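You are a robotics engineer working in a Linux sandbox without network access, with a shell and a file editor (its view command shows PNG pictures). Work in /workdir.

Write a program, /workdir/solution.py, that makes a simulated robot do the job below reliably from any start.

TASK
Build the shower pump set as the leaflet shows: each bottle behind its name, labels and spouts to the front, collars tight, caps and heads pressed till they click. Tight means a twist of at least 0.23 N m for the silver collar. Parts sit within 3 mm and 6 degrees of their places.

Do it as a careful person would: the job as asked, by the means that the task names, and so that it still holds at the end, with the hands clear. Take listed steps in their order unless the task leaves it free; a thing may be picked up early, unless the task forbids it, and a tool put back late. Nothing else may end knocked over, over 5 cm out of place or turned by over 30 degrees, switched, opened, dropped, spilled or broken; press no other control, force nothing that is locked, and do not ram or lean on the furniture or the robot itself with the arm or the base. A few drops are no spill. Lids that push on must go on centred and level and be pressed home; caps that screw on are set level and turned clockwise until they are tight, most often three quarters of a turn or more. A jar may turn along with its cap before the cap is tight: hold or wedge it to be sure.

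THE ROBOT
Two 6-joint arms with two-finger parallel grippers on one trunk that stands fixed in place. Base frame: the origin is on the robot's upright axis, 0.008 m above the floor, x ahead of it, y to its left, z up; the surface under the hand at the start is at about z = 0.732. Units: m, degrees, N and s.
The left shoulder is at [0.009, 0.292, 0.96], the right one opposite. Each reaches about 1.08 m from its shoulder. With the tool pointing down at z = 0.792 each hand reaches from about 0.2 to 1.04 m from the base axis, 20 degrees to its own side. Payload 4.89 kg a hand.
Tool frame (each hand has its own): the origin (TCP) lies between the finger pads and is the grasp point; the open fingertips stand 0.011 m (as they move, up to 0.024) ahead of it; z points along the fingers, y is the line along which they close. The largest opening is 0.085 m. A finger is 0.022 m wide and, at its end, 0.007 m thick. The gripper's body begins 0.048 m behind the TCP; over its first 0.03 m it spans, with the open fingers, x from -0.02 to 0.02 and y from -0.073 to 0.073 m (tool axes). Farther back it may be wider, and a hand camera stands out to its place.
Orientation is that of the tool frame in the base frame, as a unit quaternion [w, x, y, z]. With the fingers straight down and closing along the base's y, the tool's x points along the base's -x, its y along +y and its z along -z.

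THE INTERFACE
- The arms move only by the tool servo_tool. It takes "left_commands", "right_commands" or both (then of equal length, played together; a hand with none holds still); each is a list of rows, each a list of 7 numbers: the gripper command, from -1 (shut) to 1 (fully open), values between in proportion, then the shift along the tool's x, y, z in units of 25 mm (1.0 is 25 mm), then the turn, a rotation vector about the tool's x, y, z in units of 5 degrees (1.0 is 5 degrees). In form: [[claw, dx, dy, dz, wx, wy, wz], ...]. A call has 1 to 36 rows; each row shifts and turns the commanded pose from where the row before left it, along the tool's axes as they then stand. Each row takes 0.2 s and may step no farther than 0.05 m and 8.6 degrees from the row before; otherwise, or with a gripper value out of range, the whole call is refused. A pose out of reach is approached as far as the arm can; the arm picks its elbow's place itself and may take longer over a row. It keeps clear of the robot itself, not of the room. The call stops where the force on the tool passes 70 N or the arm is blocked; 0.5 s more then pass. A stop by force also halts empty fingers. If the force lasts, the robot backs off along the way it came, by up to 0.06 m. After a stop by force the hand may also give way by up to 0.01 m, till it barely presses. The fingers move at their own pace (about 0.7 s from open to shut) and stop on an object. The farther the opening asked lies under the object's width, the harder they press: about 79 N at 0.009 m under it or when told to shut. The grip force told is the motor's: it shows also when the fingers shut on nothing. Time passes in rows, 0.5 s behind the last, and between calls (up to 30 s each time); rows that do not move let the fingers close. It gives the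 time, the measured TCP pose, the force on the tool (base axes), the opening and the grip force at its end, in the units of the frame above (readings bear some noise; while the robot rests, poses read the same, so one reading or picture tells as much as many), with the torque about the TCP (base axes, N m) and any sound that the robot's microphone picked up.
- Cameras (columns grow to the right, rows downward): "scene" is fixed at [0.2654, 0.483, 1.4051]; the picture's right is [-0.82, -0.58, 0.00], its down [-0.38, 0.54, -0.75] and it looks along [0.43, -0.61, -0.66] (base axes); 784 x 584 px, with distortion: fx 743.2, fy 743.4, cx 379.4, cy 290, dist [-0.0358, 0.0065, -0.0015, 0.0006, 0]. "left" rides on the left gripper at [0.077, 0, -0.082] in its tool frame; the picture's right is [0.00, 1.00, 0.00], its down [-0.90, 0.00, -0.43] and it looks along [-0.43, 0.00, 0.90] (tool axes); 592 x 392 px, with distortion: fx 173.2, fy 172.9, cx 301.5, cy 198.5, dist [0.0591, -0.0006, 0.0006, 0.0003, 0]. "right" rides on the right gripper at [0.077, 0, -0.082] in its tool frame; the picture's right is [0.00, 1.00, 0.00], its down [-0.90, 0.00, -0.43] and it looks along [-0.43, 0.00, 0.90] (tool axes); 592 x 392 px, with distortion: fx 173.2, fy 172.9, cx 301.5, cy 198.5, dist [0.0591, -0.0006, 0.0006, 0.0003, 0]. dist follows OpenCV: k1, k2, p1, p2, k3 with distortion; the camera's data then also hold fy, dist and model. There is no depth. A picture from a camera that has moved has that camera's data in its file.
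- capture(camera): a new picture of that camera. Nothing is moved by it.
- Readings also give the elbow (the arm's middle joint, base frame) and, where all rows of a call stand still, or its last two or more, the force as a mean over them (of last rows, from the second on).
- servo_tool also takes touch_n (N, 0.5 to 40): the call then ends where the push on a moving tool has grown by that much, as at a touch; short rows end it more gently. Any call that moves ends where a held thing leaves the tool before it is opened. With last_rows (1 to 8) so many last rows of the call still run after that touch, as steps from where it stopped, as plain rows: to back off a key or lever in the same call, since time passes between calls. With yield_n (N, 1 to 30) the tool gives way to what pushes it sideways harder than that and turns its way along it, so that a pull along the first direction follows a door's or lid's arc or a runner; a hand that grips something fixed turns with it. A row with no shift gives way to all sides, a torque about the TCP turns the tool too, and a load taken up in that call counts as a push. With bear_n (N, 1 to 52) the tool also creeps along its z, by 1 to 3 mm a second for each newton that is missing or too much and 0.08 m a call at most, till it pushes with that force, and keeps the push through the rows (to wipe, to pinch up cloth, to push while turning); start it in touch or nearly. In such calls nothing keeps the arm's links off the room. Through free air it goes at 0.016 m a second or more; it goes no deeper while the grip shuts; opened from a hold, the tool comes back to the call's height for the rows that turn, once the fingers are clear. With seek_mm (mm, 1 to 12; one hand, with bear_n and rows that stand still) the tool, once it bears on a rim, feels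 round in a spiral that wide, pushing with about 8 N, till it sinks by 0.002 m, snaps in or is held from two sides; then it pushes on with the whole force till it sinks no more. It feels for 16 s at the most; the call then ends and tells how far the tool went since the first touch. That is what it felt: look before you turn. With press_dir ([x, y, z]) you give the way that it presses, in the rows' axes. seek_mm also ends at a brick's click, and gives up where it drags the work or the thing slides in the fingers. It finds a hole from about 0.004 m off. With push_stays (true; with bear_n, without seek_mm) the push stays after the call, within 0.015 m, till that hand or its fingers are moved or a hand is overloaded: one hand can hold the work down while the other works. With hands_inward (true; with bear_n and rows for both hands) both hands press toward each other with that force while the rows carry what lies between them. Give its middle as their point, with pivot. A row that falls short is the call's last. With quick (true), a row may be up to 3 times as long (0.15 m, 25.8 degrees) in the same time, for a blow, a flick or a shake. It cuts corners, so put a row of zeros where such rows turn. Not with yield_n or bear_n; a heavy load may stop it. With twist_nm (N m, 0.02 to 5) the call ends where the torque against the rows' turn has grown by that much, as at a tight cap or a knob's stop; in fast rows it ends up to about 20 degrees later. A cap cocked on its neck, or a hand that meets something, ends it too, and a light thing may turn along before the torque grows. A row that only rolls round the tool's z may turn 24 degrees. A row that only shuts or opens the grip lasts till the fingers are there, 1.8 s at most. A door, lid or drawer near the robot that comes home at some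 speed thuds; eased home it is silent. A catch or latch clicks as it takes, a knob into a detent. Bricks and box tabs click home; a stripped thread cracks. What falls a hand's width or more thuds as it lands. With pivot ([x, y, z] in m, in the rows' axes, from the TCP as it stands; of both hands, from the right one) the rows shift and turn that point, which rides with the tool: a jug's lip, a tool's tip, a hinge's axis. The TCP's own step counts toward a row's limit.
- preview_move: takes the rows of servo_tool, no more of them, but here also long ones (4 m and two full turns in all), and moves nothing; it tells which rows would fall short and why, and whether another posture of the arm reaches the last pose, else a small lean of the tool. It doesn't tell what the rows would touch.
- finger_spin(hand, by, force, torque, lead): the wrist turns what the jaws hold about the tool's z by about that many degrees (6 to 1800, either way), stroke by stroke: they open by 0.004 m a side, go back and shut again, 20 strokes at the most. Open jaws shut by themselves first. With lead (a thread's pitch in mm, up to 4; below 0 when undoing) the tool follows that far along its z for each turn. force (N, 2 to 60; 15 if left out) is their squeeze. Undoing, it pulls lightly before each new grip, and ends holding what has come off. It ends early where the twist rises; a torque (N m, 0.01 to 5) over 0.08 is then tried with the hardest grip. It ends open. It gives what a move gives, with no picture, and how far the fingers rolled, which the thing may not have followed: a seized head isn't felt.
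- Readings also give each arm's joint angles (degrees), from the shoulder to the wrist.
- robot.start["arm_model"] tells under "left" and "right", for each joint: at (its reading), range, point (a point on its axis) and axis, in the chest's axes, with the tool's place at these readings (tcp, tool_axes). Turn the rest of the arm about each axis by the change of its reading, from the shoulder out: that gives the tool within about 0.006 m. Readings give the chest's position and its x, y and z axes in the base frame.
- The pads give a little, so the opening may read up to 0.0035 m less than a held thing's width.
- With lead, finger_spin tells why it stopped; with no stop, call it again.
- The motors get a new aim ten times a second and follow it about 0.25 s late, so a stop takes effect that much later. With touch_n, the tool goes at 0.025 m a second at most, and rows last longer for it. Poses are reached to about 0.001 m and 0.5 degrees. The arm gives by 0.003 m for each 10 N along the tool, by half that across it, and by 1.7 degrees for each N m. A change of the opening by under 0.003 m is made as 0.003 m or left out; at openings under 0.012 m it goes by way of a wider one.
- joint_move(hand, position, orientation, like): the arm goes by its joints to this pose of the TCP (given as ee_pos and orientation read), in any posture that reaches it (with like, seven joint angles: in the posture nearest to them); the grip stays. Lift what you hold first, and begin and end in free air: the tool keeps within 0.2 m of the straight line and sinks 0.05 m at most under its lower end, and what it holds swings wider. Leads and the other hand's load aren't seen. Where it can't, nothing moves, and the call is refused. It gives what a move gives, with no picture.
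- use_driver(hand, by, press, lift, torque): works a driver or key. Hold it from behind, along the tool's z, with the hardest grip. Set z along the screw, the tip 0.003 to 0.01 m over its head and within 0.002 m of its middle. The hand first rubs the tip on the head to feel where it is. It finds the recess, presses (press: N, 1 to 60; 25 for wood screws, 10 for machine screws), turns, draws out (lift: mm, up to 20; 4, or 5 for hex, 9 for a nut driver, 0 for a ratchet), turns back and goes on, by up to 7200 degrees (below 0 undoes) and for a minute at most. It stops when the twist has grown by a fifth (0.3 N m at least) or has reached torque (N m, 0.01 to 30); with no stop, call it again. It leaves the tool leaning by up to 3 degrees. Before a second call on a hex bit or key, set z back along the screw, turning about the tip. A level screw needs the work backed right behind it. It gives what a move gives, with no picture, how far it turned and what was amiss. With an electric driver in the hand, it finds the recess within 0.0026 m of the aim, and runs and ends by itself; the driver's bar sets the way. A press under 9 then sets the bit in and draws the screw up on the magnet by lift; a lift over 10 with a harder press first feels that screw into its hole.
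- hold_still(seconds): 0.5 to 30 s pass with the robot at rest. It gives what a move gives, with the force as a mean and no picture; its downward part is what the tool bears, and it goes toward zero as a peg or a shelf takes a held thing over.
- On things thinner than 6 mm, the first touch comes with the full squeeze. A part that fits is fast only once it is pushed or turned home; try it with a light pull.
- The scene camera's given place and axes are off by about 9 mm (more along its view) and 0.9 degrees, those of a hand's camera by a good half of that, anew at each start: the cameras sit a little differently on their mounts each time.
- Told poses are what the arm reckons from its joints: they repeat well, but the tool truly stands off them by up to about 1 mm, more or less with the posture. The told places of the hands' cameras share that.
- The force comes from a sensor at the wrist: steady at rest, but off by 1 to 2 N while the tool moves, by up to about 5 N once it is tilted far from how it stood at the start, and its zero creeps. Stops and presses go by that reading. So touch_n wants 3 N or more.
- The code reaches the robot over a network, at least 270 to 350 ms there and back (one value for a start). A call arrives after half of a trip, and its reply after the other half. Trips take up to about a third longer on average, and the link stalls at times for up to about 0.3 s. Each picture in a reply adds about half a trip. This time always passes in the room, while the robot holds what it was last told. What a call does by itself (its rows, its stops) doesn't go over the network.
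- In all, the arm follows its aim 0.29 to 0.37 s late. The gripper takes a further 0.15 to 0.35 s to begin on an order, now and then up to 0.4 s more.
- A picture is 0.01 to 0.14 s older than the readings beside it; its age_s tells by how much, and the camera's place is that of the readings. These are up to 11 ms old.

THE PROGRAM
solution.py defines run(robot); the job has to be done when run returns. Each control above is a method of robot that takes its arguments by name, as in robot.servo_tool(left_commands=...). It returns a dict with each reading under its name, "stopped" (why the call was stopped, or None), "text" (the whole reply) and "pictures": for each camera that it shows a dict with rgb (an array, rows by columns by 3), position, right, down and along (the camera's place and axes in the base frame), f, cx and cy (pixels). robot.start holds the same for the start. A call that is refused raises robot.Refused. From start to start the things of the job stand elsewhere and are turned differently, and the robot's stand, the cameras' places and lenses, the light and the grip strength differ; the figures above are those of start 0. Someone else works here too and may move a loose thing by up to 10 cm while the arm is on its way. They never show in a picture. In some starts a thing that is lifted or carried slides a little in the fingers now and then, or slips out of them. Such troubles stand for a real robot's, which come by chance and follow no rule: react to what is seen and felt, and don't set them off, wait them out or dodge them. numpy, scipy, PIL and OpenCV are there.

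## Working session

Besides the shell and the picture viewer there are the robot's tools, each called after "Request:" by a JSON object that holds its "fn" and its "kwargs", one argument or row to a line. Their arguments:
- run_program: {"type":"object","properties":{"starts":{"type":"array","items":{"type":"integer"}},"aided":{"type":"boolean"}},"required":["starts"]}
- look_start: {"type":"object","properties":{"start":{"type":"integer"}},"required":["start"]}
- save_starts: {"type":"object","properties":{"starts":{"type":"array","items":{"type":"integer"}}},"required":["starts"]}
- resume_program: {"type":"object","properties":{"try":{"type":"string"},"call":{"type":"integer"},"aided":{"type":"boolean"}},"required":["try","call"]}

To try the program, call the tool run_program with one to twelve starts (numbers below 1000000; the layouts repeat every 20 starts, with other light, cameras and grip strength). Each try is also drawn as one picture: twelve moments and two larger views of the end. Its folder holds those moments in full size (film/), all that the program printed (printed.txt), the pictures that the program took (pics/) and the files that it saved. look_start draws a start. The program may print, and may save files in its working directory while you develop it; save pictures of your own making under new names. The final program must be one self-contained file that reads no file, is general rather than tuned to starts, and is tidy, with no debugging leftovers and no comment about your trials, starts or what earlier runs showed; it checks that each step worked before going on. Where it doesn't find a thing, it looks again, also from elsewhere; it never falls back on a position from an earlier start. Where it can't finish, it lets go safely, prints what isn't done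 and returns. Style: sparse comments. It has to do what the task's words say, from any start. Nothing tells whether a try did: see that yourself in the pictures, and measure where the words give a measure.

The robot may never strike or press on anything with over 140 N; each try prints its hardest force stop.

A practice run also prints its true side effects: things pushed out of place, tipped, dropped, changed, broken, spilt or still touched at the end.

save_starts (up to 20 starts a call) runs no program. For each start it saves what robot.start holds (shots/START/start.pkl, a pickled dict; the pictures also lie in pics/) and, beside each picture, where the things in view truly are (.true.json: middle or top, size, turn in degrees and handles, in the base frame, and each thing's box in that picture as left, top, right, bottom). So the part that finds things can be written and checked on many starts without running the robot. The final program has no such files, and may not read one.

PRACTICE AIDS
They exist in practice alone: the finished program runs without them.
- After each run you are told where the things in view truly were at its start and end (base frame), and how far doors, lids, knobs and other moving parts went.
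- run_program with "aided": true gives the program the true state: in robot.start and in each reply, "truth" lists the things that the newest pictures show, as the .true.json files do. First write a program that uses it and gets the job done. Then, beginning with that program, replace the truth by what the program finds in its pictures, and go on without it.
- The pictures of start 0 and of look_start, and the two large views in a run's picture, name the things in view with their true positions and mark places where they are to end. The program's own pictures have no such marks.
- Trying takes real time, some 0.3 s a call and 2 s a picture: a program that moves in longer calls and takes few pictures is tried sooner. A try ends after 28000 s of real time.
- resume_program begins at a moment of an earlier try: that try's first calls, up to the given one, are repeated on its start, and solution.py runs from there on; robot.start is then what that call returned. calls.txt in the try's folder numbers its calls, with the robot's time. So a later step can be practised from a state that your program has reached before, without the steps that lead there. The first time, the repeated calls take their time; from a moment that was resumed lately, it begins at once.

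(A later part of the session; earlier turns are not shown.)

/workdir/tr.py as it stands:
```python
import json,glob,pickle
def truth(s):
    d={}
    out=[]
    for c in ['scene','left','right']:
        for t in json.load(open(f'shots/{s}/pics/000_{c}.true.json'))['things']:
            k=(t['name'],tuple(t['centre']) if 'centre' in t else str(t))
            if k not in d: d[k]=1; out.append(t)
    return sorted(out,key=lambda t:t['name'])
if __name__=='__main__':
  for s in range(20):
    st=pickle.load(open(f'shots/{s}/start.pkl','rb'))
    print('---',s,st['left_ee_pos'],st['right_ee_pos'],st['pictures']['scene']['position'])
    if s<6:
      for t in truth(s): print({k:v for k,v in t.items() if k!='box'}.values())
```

View /workdir/pics/m0.png

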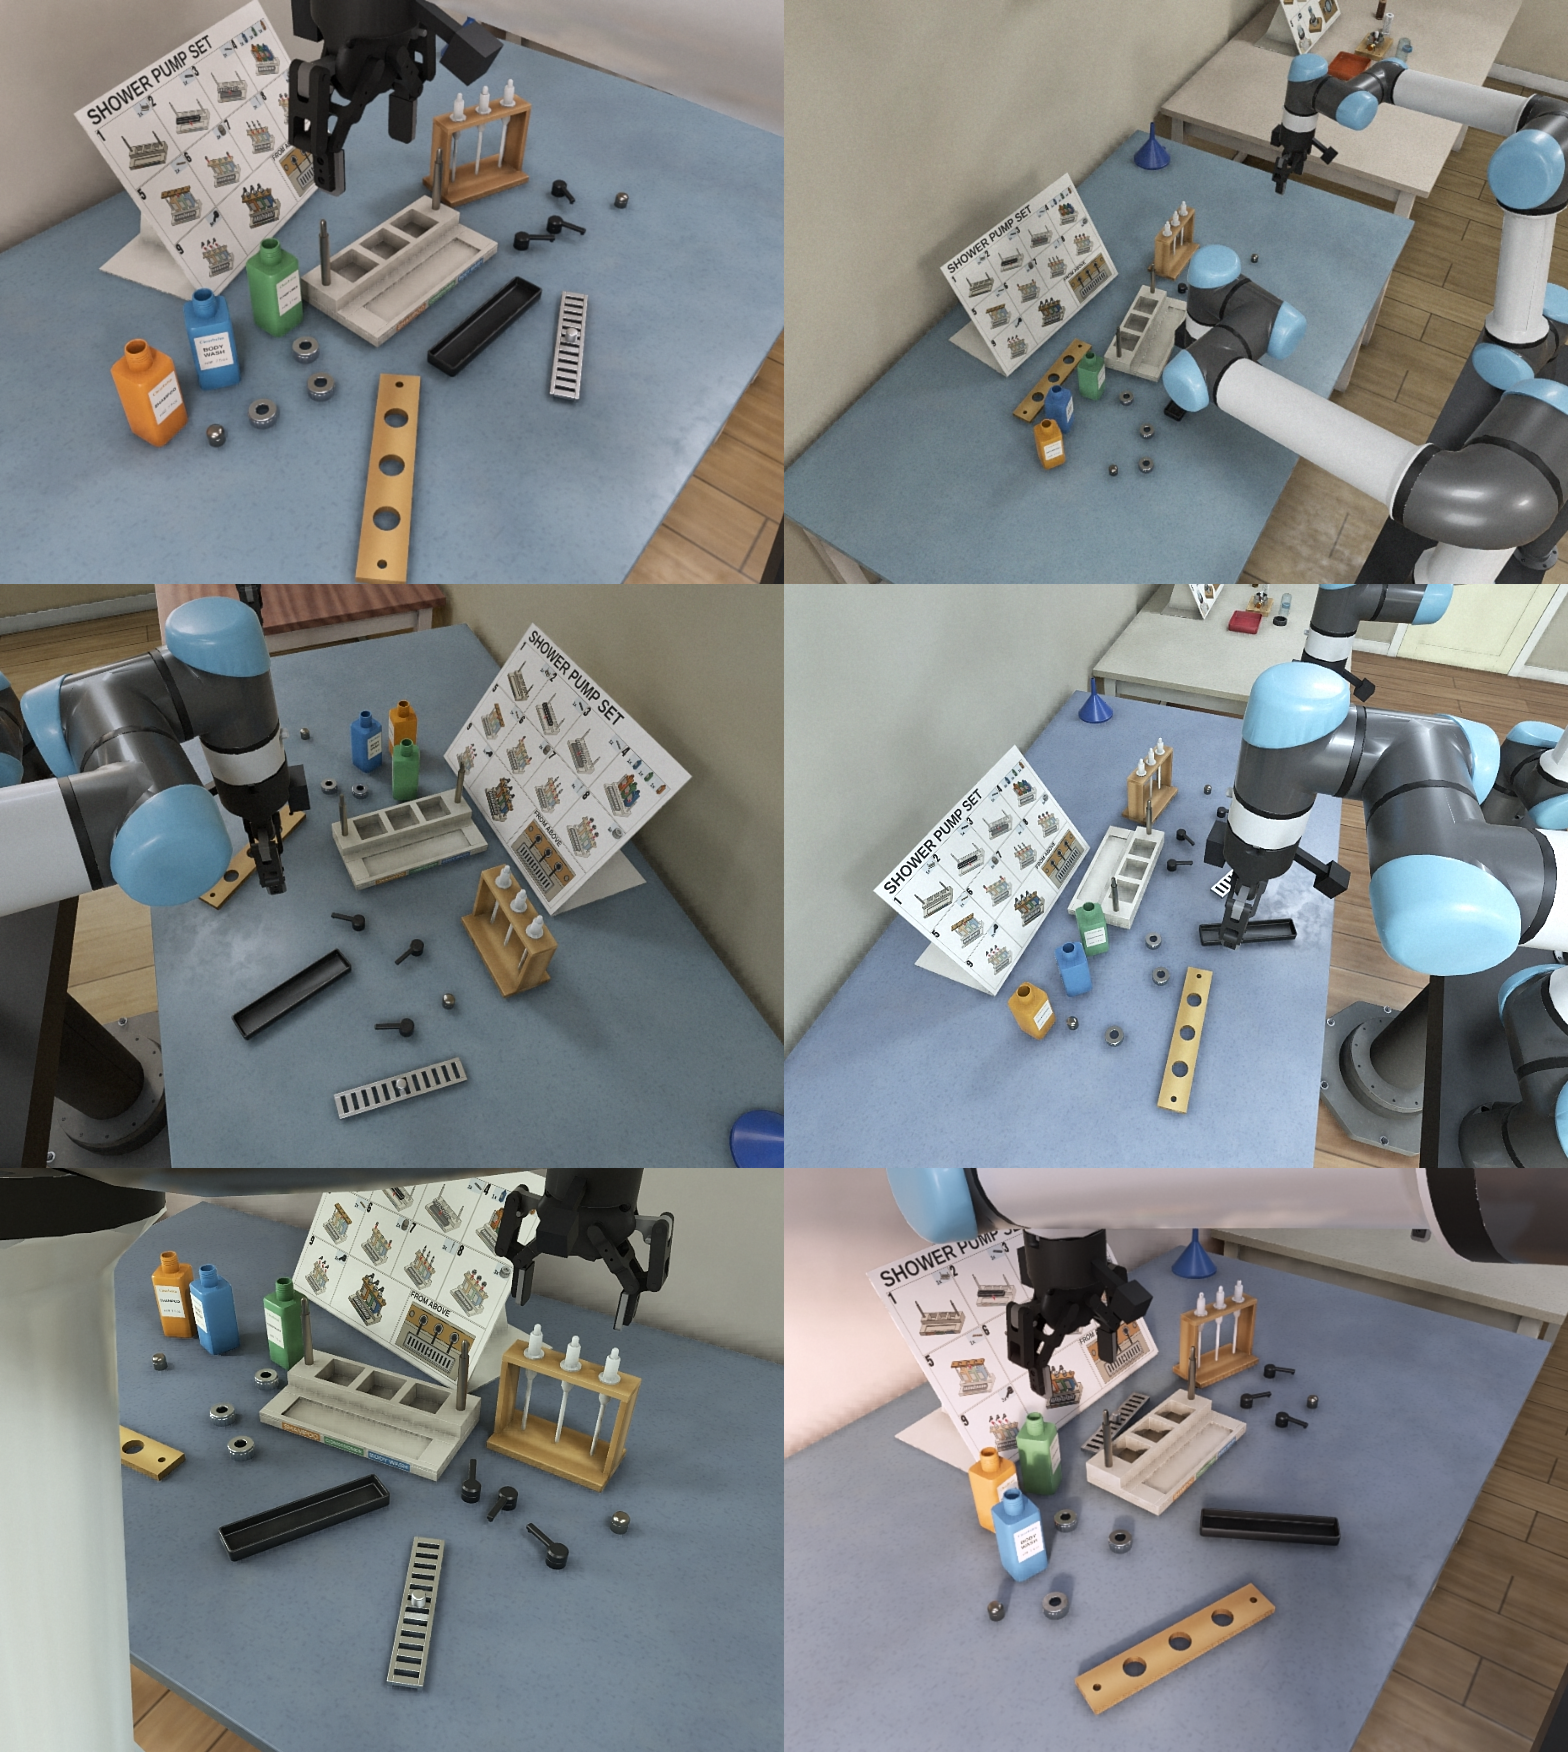

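View /workdir/pics/m6.png

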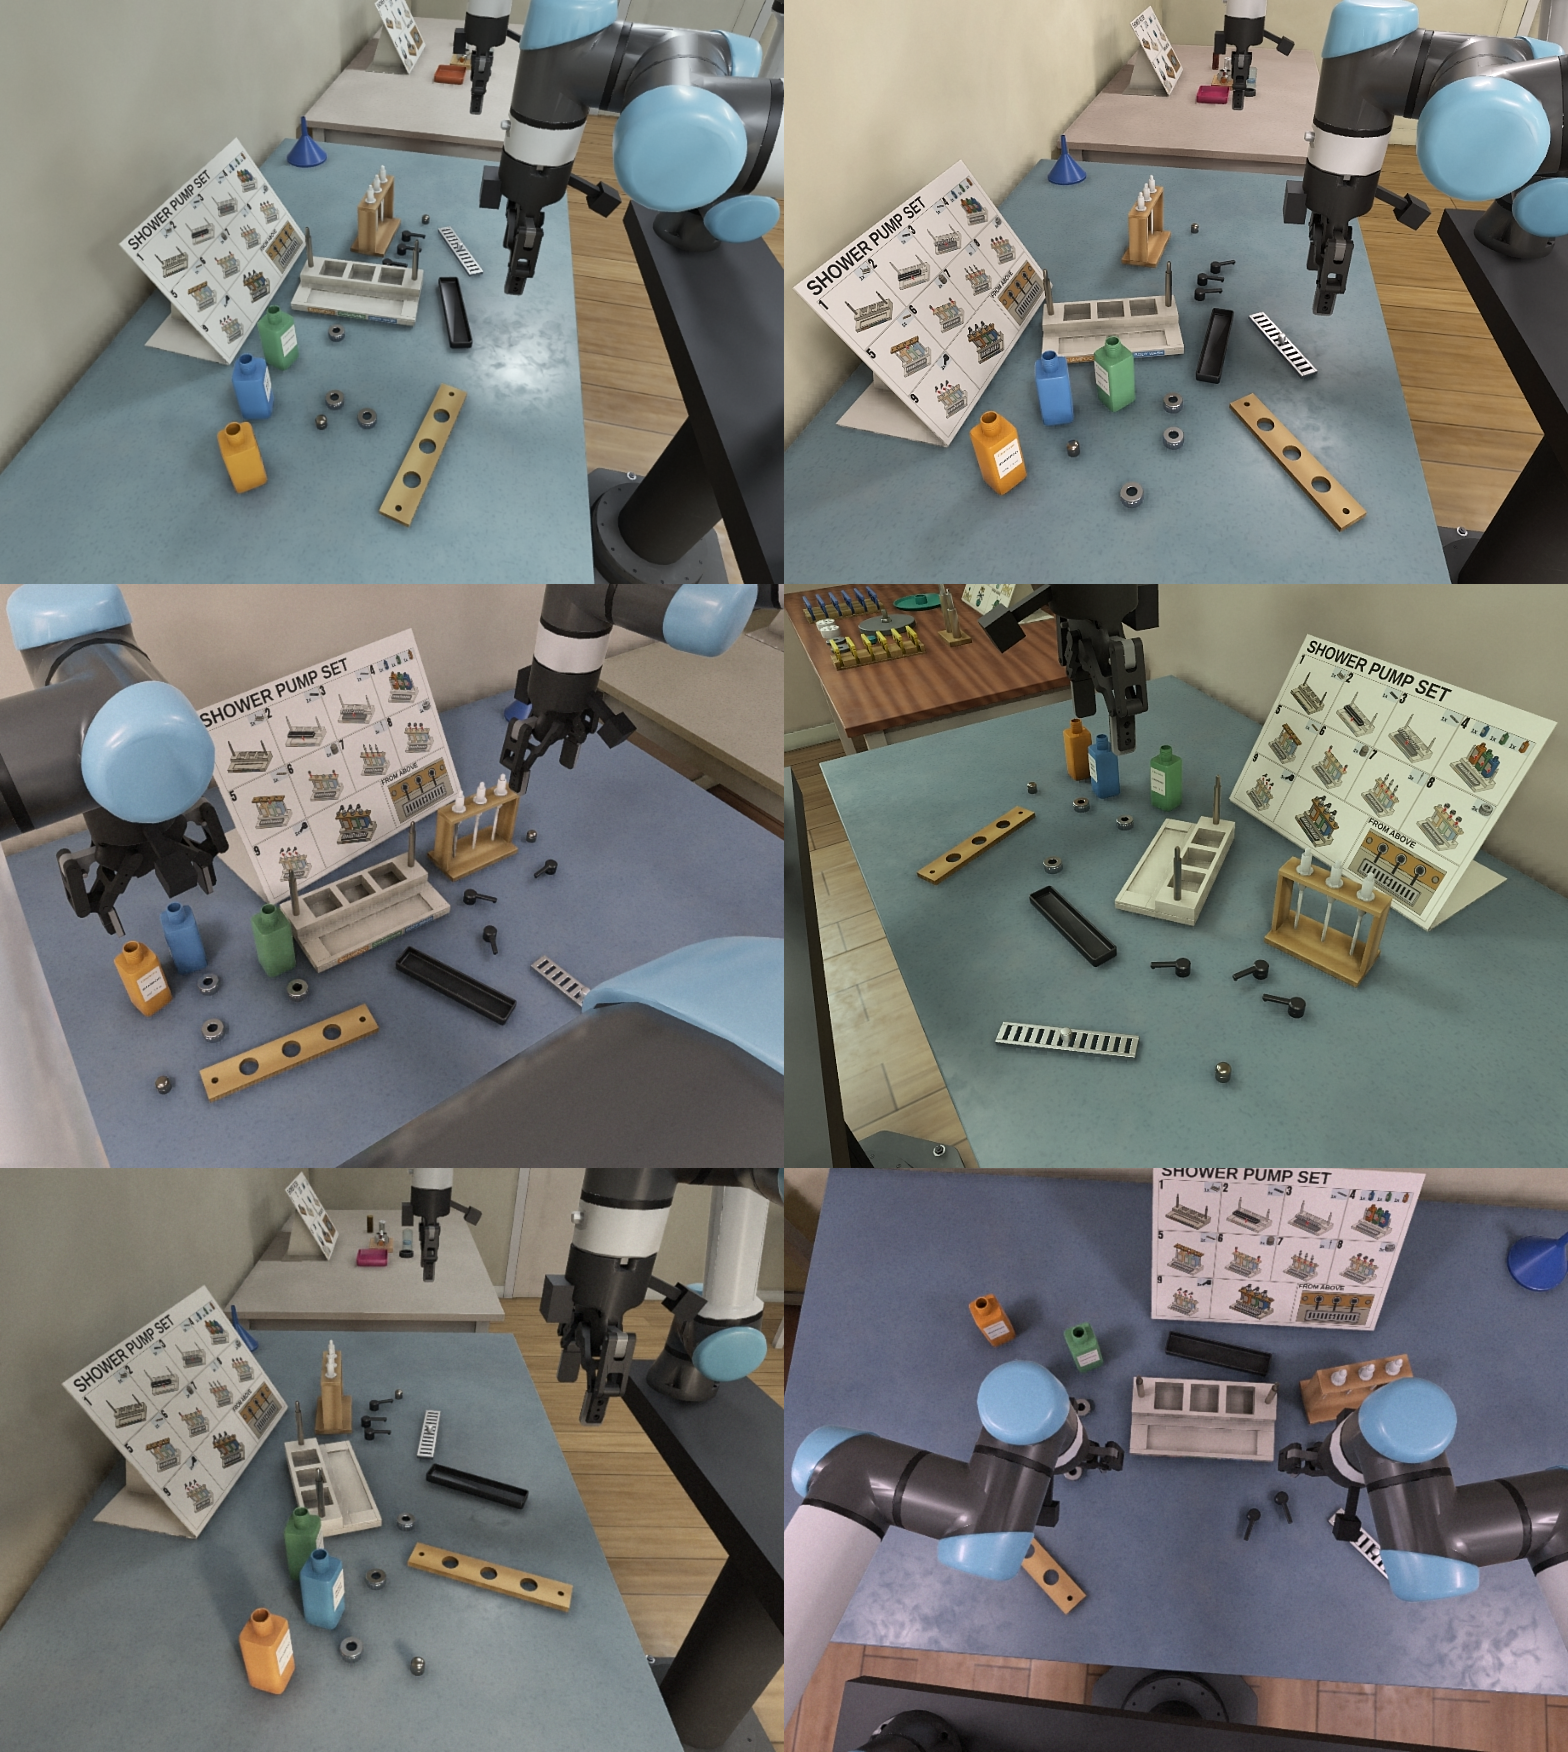

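View /workdir/pics/m12.png

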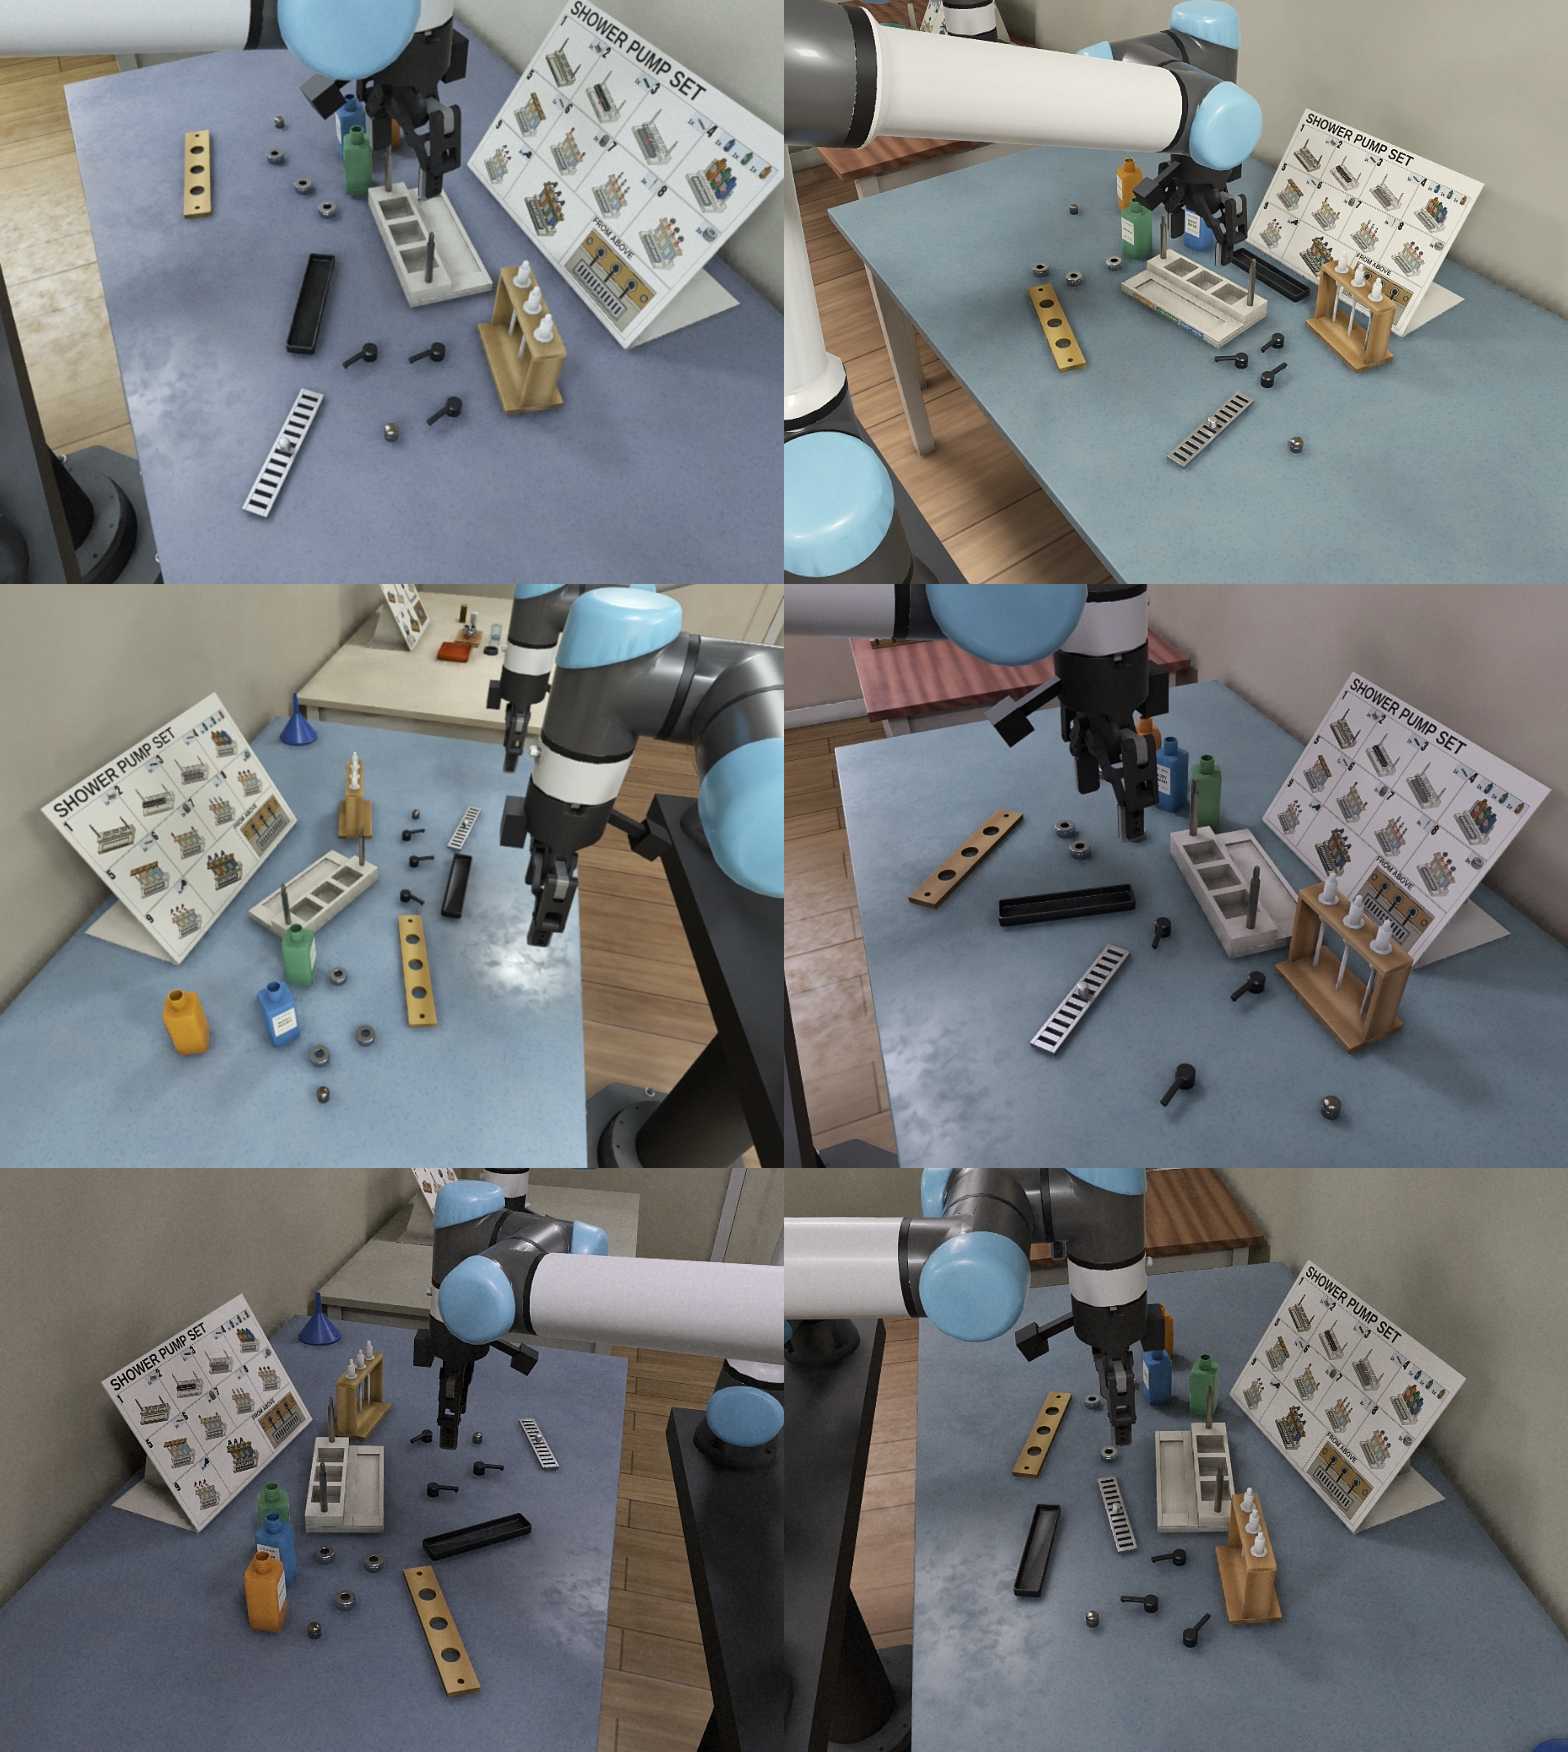

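```bash
cd /workdir; python3 -c "
from tr import *
for s in range(20):
    T=truth(s)
    o=f'{s:2d} n={len(T)} '
    for t in T:
        if t['name']=='pump stand': o+=f\"L={t['size'][0]} z={t['foot_top_z'][0]} \"
    for t in T:
        n={'bamboo top plate':'PL','black drip tray':'TR','drip grate':'GR','pump stand':'ST','shampoo refill bottle':'bS','body wash refill bottle':'bW','conditioner refill bottle':'bC'}.get(t['name'])
        if n: o+=f\"{n}({t['centre'][0]:.2f},{t['centre'][1]:.2f},{t['yaw']:.0f}) \"
        if t['tilt']: o+='TILT '+t['name']
    p=[t for t in T if t['name']=='white pump'][1]
    o+=f\"pump({p['centre'][0]:.2f},{p['centre'][1]:.2f},{p['yaw']:.0f})\"
    print(o)
print(set(t['name'] for s in range(20) for t in truth(s)))
"
```

```text
 0 n=16 L=0.253 z=0.732 PL(0.52,0.09,120) TR(0.54,-0.15,-97) bW(0.76,0.10,-128) bC(0.76,-0.01,-94) GR(0.44,-0.19,110) ST(0.68,-0.18,-96) bS(0.76,0.20,-87) pump(0.72,-0.43,-115)
 1 n=16 L=0.246 z=0.745 PL(0.92,0.16,95) TR(0.65,0.01,92) bW(0.83,0.25,-71) bC(0.83,0.14,-77) GR(0.65,-0.26,-95) ST(0.82,-0.07,-76) bS(0.80,0.32,-120) pump(0.92,-0.33,-84)
 2 n=16 L=0.261 z=0.75 PL(0.49,0.15,-134) TR(0.53,-0.15,-155) bW(0.75,0.35,31) bC(0.81,0.25,-102) GR(0.66,-0.33,5) ST(0.78,0.12,9) bS(0.83,0.37,-87) pump(0.88,-0.14,-81)
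 3 n=16 L=0.262 z=0.746 PL(0.58,0.40,99) TR(0.54,0.15,28) bW(0.81,0.39,134) bC(0.82,0.30,-139) GR(0.59,-0.01,-111) ST(0.85,0.12,96) bS(0.83,0.49,-96) pump(0.88,-0.14,-95)
 4 n=16 L=0.266 z=0.735 PL(0.54,0.23,-92) TR(0.55,-0.10,-33) bW(0.81,0.23,-114) bC(0.82,0.11,-107) GR(0.49,-0.28,19) ST(0.75,-0.07,-89) bS(0.81,0.32,-70) pump(0.81,-0.32,-94)
 5 n=16 L=0.243 z=0.734 PL(0.51,0.26,74) TR(0.54,0.04,35) bW(0.74,0.29,-100) bC(0.84,0.17,-60) GR(0.86,-0.01,105) ST(0.74,-0.00,-85) bS(0.82,0.26,-82) pump(0.85,-0.26,-101)
 6 n=16 L=0.26 z=0.75 PL(0.62,0.22,-106) TR(0.59,-0.10,101) bW(0.91,0.19,-79) bC(0.91,0.08,-111) GR(0.59,-0.32,-63) ST(0.80,-0.12,179) bS(0.89,0.32,-56) pump(0.80,-0.34,-98)
 7 n=16 L=0.24 z=0.739 PL(0.55,0.16,127) TR(0.66,-0.06,-95) bW(0.89,0.13,18) bC(0.81,0.08,138) GR(0.55,-0.08,-59) ST(0.85,-0.06,-165) bS(0.93,0.25,-123) pump(0.83,-0.37,-96)
 8 n=16 L=0.24 z=0.73 PL(0.60,0.15,-102) TR(0.55,-0.10,18) bW(0.83,0.19,166) bC(0.75,0.08,-6) GR(0.42,-0.23,2) ST(0.74,-0.08,-97) bS(0.80,0.26,-80) pump(0.74,-0.32,-96)
 9 n=16 L=0.235 z=0.744 PL(0.43,0.19,-151) TR(0.50,-0.08,-79) bW(0.69,0.25,-90) bC(0.78,0.15,-69) GR(0.42,-0.27,-35) ST(0.70,-0.04,-137) bS(0.68,0.34,-178) pump(0.79,-0.29,-66)
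10 n=16 L=0.247 z=0.749 PL(0.57,0.12,-21) TR(0.57,-0.10,154) bW(0.82,0.19,-108) bC(0.85,0.11,-98) GR(0.64,-0.28,81) ST(0.84,-0.10,-74) bS(0.88,0.29,-107) pump(0.85,-0.35,-87)
11 n=16 L=0.25 z=0.746 PL(0.41,0.30,50) TR(0.79,0.01,-97) bW(0.68,0.34,-34) bC(0.76,0.25,-61) GR(0.47,-0.29,51) ST(0.67,0.03,-87) bS(0.79,0.42,-58) pump(0.74,-0.22,-72)
12 n=16 L=0.24 z=0.737 PL(0.51,0.17,-109) TR(0.55,-0.22,53) bW(0.78,0.08,-104) bC(0.74,-0.01,-119) GR(0.42,-0.42,41) ST(0.77,-0.20,75) bS(0.85,0.08,-102) pump(0.75,-0.46,-111)
13 n=16 L=0.235 z=0.737 PL(0.52,-0.04,72) TR(0.91,-0.16,90) bW(0.89,0.00,-78) bC(0.77,0.06,-86) GR(0.57,-0.39,-169) ST(0.75,-0.14,-84) bS(0.86,0.20,-109) pump(0.88,-0.38,-103)
14 n=16 L=0.234 z=0.747 PL(0.66,0.04,-77) TR(0.60,-0.18,86) bW(0.84,0.20,-137) bC(0.84,0.09,-85) GR(0.60,-0.39,77) ST(0.87,-0.10,63) bS(0.97,0.24,109) pump(0.85,-0.37,-78)
15 n=16 L=0.262 z=0.74 PL(0.46,0.12,-139) TR(0.55,-0.07,163) bW(0.82,0.11,-66) bC(0.85,0.02,-121) GR(0.50,-0.25,35) ST(0.80,-0.16,79) bS(0.83,0.20,77) pump(0.78,-0.40,-92)
16 n=16 L=0.255 z=0.742 PL(0.55,0.12,-66) TR(0.52,-0.10,35) bW(0.82,0.07,174) bC(0.85,-0.01,-71) GR(0.43,-0.43,108) ST(0.77,-0.19,-78) bS(0.81,0.16,-87) pump(0.81,-0.45,-100)
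17 n=16 L=0.239 z=0.746 PL(0.48,0.11,-110) TR(0.45,-0.18,-105) bW(0.71,0.18,-84) bC(0.79,0.13,-118) GR(0.58,-0.12,-87) ST(0.72,-0.07,-100) bS(0.74,0.33,110) pump(0.75,-0.30,-96)
18 n=16 L=0.246 z=0.743 PL(0.41,0.03,-54) TR(0.42,-0.20,92) bW(0.72,0.18,-85) bC(0.72,0.07,-99) GR(0.44,-0.45,-53) ST(0.69,-0.12,-117) bS(0.81,0.20,16) pump(0.75,-0.36,-99)
19 n=16 L=0.232 z=0.734 PL(0.51,0.32,57) TR(0.56,0.15,178) bW(0.89,0.19,-15) bC(0.80,0.15,-109) GR(0.55,-0.15,177) ST(0.70,0.02,-179) bS(0.89,0.28,-9) pump(0.78,-0.24,-107)
{'drip grate', 'silver collar', 'pump stand', 'bamboo top plate', 'black drip tray', 'white pump', 'body wash refill bottle', 'shampoo refill bottle', 'black pump head', 'conditioner refill bottle'}
```

```bash
cd /workdir; mkdir -p dev; cat > dev/lib0.py <<'E'
import numpy as np, pickle, time
from scipy.spatial.transform import Rotation as Rot
def down(yaw=0.0, pitch=0.0):
    return (Rot.from_euler('z',yaw,degrees=True)*Rot.from_euler('y',180-pitch,degrees=True)).as_matrix()
class Bot:
    def __init__(s,robot):
        s.r=robot; s.last=robot.start; s.claw={'left':1.0,'right':1.0}; s.pics=[]
    def pose(s,h):
        q=s.last[h+'_orientation']
        return np.array(s.last[h+'_ee_pos']),Rot.from_quat([q[1],q[2],q[3],q[0]]).as_matrix()
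    def rows(s,h,p,R,step=0.045,turn=8.0):
        p0,R0=s.pose(h)
        rv=Rot.from_matrix(R0.T@R).as_rotvec()
        n=max(1,int(np.ceil(np.linalg.norm(p-p0)/step)),int(np.ceil(np.degrees(np.linalg.norm(rv))/turn)))
        out=[]
        for i in range(n):
            Ri=R0@Rot.from_rotvec(rv*i/n).as_matrix()
            out.append([s.claw[h]]+list(Ri.T@(p-p0)/n/0.025)+list(np.degrees(rv)/n/5))
        return [[float(v) for v in r] for r in out]
    def servo(s,h,rows,**kw):
        for i in range(0,len(rows),36):
            s.last=s.r.servo_tool(**{h+'_commands':rows[i:i+36]},**kw)
            if s.last['stopped']: print('STOP',s.last['stopped']); break
        return s.last
    def move(s,h,p,R=None,step=0.045,**kw):
        if R is None: R=s.pose(h)[1]
        return s.servo(h,s.rows(h,np.array(p,float),R,step),**kw)
    def grip(s,h,gap):
        s.claw[h]=float(np.clip(gap/0.085*2-1,-1,1))
        return s.servo(h,[[s.claw[h],0,0,0,0,0,0]])
    def snap(s,c,tag=''):
        r=s.r.capture(camera=c)
        p=dict(r['pictures'][c]); p['tag']=tag; p['cam']=c; p['truth']=r.get('truth')
        if c!='scene': p['pose']=s.pose(c)
        s.pics.append(p); return p
    def save(s): pickle.dump(s.pics,open('pics.pkl','wb'))
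    def show(s,h,tag=''):
        l=s.last
        print(tag,'t',l['t'],'p',l[h+'_ee_pos'],'F',l[h+'_contact_force'],'T',l[h+'_ft_torque'],'gap',l[h+'_finger_gap'],l[h+'_finger_force'],'|',' / '.join(x for x in l['text'].split('\n') if not x.startswith(('left_','right_','chest','t:'))))
E
cat dev/lib0.py > solution.py; cat >> solution.py <<'E'
def run(robot):
    b=Bot(robot)
    print(robot.start.keys(), [x for x in dir(robot) if not x.startswith('_')])
    r=b.move('left',[0.5,0.3,1.1],down())
    print(r['text']); print(r.keys(), r['pictures'].keys())
    b.snap('scene')
    r=robot.capture(camera='left'); print(r['text'], r.keys()); print(r.get('truth'))
    b.move('right',[0.75,-0.18,1.1],down(0,10)); b.show('right'); b.snap('right')
    b.move('right',[0.85,-0.18,1.08],down(0,20)); b.show('right'); b.snap('right')
    b.snap('scene')
    b.move('right',[0.70,-0.18,0.96],down(0,0)); b.show('right'); b.snap('right')
    b.move('right',[0.70,-0.18,0.96],down(0,-25)); b.show('right'); b.snap('right')
    b.save()
E
```

```text
(no output)
```

Request:
{"fn": "run_program", "kwargs": {
  "starts": [0],
  "aided": true
}}

```text
start 0: the program ran to its end; ended at 13 s after 12 calls; force stops 0; side effects: none; picture: runs/002_start0/film.png
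truly, at the start (base frame, m): pump stand middle [0.683, -0.176, 0.8], turned -96.0 degrees; black drip tray middle [0.54, -0.152, 0.74], turned -97.0 degrees; drip grate middle [0.442, -0.186, 0.744], turned 110.0 degrees; shampoo refill bottle middle [0.758, 0.195, 0.795], turned -87.0 degrees; white pump middle [0.736, -0.392, 0.823], turned -115.0 degrees; conditioner refill bottle middle [0.761, -0.009, 0.795], turned -94.0 degrees; white pump middle [0.717, -0.433, 0.823], turned -115.0 degrees; body wash refill bottle middle [0.76, 0.1, 0.795], turned -128.0 degrees; white pump middle [0.698, -0.475, 0.823], turned -115.0 degrees; bamboo top plate middle [0.516, 0.093, 0.737], turned 120.0 degrees; silver collar middle [0.696, 0.016, 0.74], turned -84.0 degrees; black pump head middle [0.567, -0.339, 0.742], turned -56.0 degrees; silver collar middle [0.644, 0.051, 0.74], turned -96.0 degrees; black pump head middle [0.543, -0.393, 0.742], turned -88.0 degrees; silver collar middle [0.672, 0.12, 0.74], turned 11.0 degrees; black pump head middle [0.582, -0.472, 0.742], turned -129.0 degrees
truly, at the end (base frame, m): pump stand middle [0.683, -0.176, 0.8], turned -96.0 degrees; black drip tray middle [0.54, -0.152, 0.74], turned -97.0 degrees; drip grate middle [0.442, -0.186, 0.744], turned 110.0 degrees; shampoo refill bottle middle [0.758, 0.195, 0.795], turned -87.0 degrees; white pump middle [0.736, -0.392, 0.823], turned -115.0 degrees; conditioner refill bottle middle [0.761, -0.009, 0.795], turned -94.0 degrees; white pump middle [0.717, -0.433, 0.823], turned -115.0 degrees; body wash refill bottle middle [0.76, 0.1, 0.795], turned -128.0 degrees; white pump middle [0.698, -0.475, 0.823], turned -115.0 degrees; bamboo top plate middle [0.516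, 0.093, 0.737], turned 120.0 degrees; silver collar middle [0.696, 0.016, 0.74], turned -84.0 degrees; black pump head middle [0.567, -0.339, 0.742], turned -56.0 degrees; silver collar middle [0.644, 0.051, 0.74], turned -96.0 degrees; black pump head middle [0.543, -0.393, 0.742], turned -88.0 degrees; silver collar middle [0.672, 0.12, 0.74], turned 11.0 degrees; black pump head middle [0.582, -0.472, 0.742], turned -129.0 degrees
5, 0.795], 'size': [0.049, 0.049, 0.126], 'yaw': -87.0, 'tilt': 0, 'foot_top_z': [0.732, 0.857]}, {'name': 'white pump', 'centre': [0.736, -0.392, 0.823], 'size': [0.023, 0.023, 0.15], 'yaw': -115.0, 'tilt': 0, 'foot_top_z': [0.748, 0.898]}, {'name': 'conditioner refill bottle', 'centre': [0.761, -0.009, 0.795], 'size': [0.049, 0.049, 0.126], 'yaw': -94.0, 'tilt': 0, 'foot_top_z': [0.732, 0.857]}, {'name': 'white pump', 'centre': [0.717, -0.433, 0.823], 'size': [0.023, 0.023, 0.15], 'yaw': -115.0, 'tilt': 0, 'foot_top_z': [0.748, 0.898]}, {'name': 'body wash refill bottle', 'centre': [0.76, 0.1, 0.795], 'size': [0.049, 0.049, 0.126], 'yaw': -128.0, 'tilt': 0, 'foot_top_z': [0.732, 0.857]}, {'name': 'white pump', 'centre': [0.698, -0.475, 0.823], 'size': [0.023, 0.023, 0.15], 'yaw': -115.0, 'tilt': 0, 'foot_top_z': [0.748, 0.898]}, {'name': 'bamboo top plate', 'centre': [0.516, 0.093, 0.737], 'size': [0.253, 0.047, 0.01], 'yaw': 120.0, 'tilt': 0, 'foot_top_z': [0.732, 0.742]}, {'name': 'silver collar', 'centre': [0.696, 0.016, 0.74], 'size': [0.032, 0.032, 0.016], 'yaw': -84.0, 'tilt': 0, 'foot_top_z': [0.732, 0.748]}, {'name': 'black pump head', 'centre': [0.567, -0.339, 0.742], 'size': [0.022, 0.058, 0.02], 'yaw': -56.0, 'tilt': 0, 'foot_top_z': [0.732, 0.752]}, {'name': 'silver collar', 'centre': [0.644, 0.051, 0.74], 'size': [0.032, 0.032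, 0.016], 'yaw': -96.0, 'tilt': 0, 'foot_top_z': [0.732, 0.748]}, {'name': 'black pump head', 'centre': [0.543, -0.393, 0.742], 'size': [0.022, 0.058, 0.02], 'yaw': -88.0, 'tilt': 0, 'foot_top_z': [0.732, 0.752]}, {'name': 'silver collar', 'centre': [0.672, 0.12, 0.74], 'size': [0.032, 0.032, 0.016], 'yaw': 11.0, 'tilt': 0, 'foot_top_z': [0.732, 0.748]}, {'name': 'black pump head', 'centre': [0.582, -0.472, 0.742], 'size': [0.022, 0.058, 0.02], 'yaw': -129.0, 'tilt': 0, 'foot_top_z': [0.732, 0.752]}]
 t 5.4 p [0.7501, -0.1802, 1.1004] F [0.6, -0.3, 0.7] T [0.04, 0.09, 0.01] gap 0.0851 0.0 | right joints allow a turn about the tool's z of: [160.0, -180.0]
 t 7.5 p [0.8495, -0.1806, 1.0795] F [0.3, -0.1, 1.3] T [-0.02, 0.09, 0.0] gap 0.0851 0.0 | right joints allow a turn about the tool's z of: [160.0, -180.0]
 t 10.5 p [0.7011, -0.1803, 0.9589] F [0.3, -0.1, 0.0] T [0.02, 0.03, 0.02] gap 0.0851 0.1 | right joints allow a turn about the tool's z of: [160.0, -180.0]
 t 12.7 p [0.6996, -0.1796, 0.96] F [-0.6, -0.1, -1.9] T [0.03, -0.01, 0.01] gap 0.0851 0.0 | right joints allow a turn about the tool's z of: [160.0, -180.0]
```

```bash
cd /workdir/runs/002_start0; ls . pics film; cut -c1-600 printed.txt | head -50; cat calls.txt | cut -c1-200; python3 -c "
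import pickle,cv2,numpy as np
P=pickle.load(open('pics.pkl','rb'))
ims=[cv2.resize(p['rgb'][::-1,::-1,::-1],None,fx=2.6,fy=2.6,interpolation=cv2.INTER_CUBIC) for p in P if p['cam']=='right']
cv2.imwrite('/workdir/pics/a.png',ims[1]); cv2.imwrite('/workdir/pics/b.png',ims[2])
"
```

```text
.:
calls.txt
film
film.png
pics
pics.pkl
printed.txt
solution.py

film:
00_0s.png
01_0s.png
02_2s.png
03_2s.png
04_2s.png
05_7s.png
06_7s.png
07_8s.png
08_8s.png
09_8s.png
10_13s.png
11_13s.png

pics:
000_left.json
000_left.png
000_right.json
000_right.png
000_scene.json
000_scene.png
002_scene.json
002_scene.png
003_left.json
003_left.png
005_right.json
005_right.png
008_right.json
008_right.png
009_scene.json
009_scene.png
011_right.json
011_right.png
013_right.json
013_right.png
dict_keys(['stopped', 'text', 't', 'left_ee_pos', 'left_orientation', 'left_contact_force', 'left_ft_torque', 'left_finger_gap', 'left_finger_force', 'left_joint angles', 'left_elbow', 'right_ee_pos', 'right_orientation', 'right_contact_force', 'right_ft_torque', 'right_finger_gap', 'right_finger_force', 'right_joint angles', 'right_elbow', 'chest position', 'chest axes', 'truth', 'pictures', 'arm_model']) ['Refused', 'start']
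t: 2.1
left_ee_pos: [0.4995, 0.3005, 1.0996]
left_orientation: [0.001, 0.0, 1.0, -0.002]
left_contact_force: [0.2, 0.0, 0.5]
left_ft_torque: [0.0, 0.02, 0.01]
left_finger_gap: 0.0851
left_finger_force: 0.1
left_joint angles: [-2.0, -7.4, 0.0, 103.3, 95.9, 89.8, -2.0]
left_elbow: [0.0051, 0.411, 1.3809]
right_ee_pos: [0.6662, -0.4064, 1.084]
right_orientation: [0.0, 0.0, 1.0, 0.0]
right_contact_force: [-0.1, 0.0, 0.0]
right_ft_torque: [-0.01, -0.02, 0.0]
right_finger_gap: 0.0851
right_finger_force: 0.2
right_joint angles: [-11.5, 13.9, 0.0, 82.9, 96.8, 90.0, -11.5]
right_elbow: [0.1618, -0.4331, 1.3731]
left joints allow a turn about the tool's z of: [170.0, -170.0]
chest position: [-0.0, 0.0001, 0.9601]
chest axes: [[1.0, 0.0001, 0.0], [-0.0001, 1.0, -0.0001], [0.0, 0.0001, 1.0]]
dict_keys(['stopped', 'text', 't', 'left_ee_pos', 'left_orientation', 'left_contact_force', 'left_ft_torque', 'left_finger_gap', 'left_finger_force', 'left_joint angles', 'left_elbow', 'right_ee_pos', 'right_orientation', 'right_contact_force', 'right_ft_torque', 'right_finger_gap', 'right_finger_force', 'right_joint angles', 'right_elbow', "left joints allow a turn about the tool's z of", 'chest position', 'chest axes', 'truth', 'pictures']) dict_keys([])
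taken dict_keys(['stopped', 'text', 'taken', 'truth', 'pictures'])
[{'name': 'pump stand', 'centre': [0.683, -0.176, 0.8], 'size': [0.253, 0.134, 0.137], 'yaw': -96.0, 'tilt': 0, 'foot_top_z': [0.732, 0.869]}, {'name': 'black drip tray', 'centre': [0.54, -0.152, 0.74], 'size': [0.192, 0.043, 0.017], 'yaw': -97.0, 'tilt': 0, 'foot_top_z': [0.732, 0.749]}, {'name': 'drip grate', 'centre': [0.442, -0.186, 0.744], 'size': [0.183, 0.033, 0.024], 'yaw': 110.0, 'tilt': 0, 'foot_top_z': [0.732, 0.756]}, {'name': 'shampoo refill bottle', 'centre': [0.758, 0.195, 0.795], 'size': [0.049, 0.049, 0.126], 'yaw': -87.0, 'tilt': 0, 'foot_top_z': [0.732, 0.857]}, {'name': 'wh
 t 5.4 p [0.7501, -0.1802, 1.1004] F [0.6, -0.3, 0.7] T [0.04, 0.09, 0.01] gap 0.0851 0.0 | right joints allow a turn about the tool's z of: [160.0, -180.0]
 t 7.5 p [0.8495, -0.1806, 1.0795] F [0.3, -0.1, 1.3] T [-0.02, 0.09, 0.0] gap 0.0851 0.0 | right joints allow a turn about the tool's z of: [160.0, -180.0]
 t 10.5 p [0.7011, -0.1803, 0.9589] F [0.3, -0.1, 0.0] T [0.02, 0.03, 0.02] gap 0.0851 0.1 | right joints allow a turn about the tool's z of: [160.0, -180.0]
 t 12.7 p [0.6996, -0.1796, 0.96] F [-0.6, -0.1, -1.9] T [0.03, -0.01, 0.01] gap 0.0851 0.0 | right joints allow a turn about the tool's z of: [160.0, -180.0]
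1 2.1 s servo_tool
2 2.4 s capture
3 2.9 s capture
4 5.4 s servo_tool
5 5.8 s capture
6 7.5 s servo_tool
7 7.8 s capture
8 8.3 s capture
9 10.5 s servo_tool
10 10.8 s capture
11 12.7 s servo_tool
12 13.1 s capture
```

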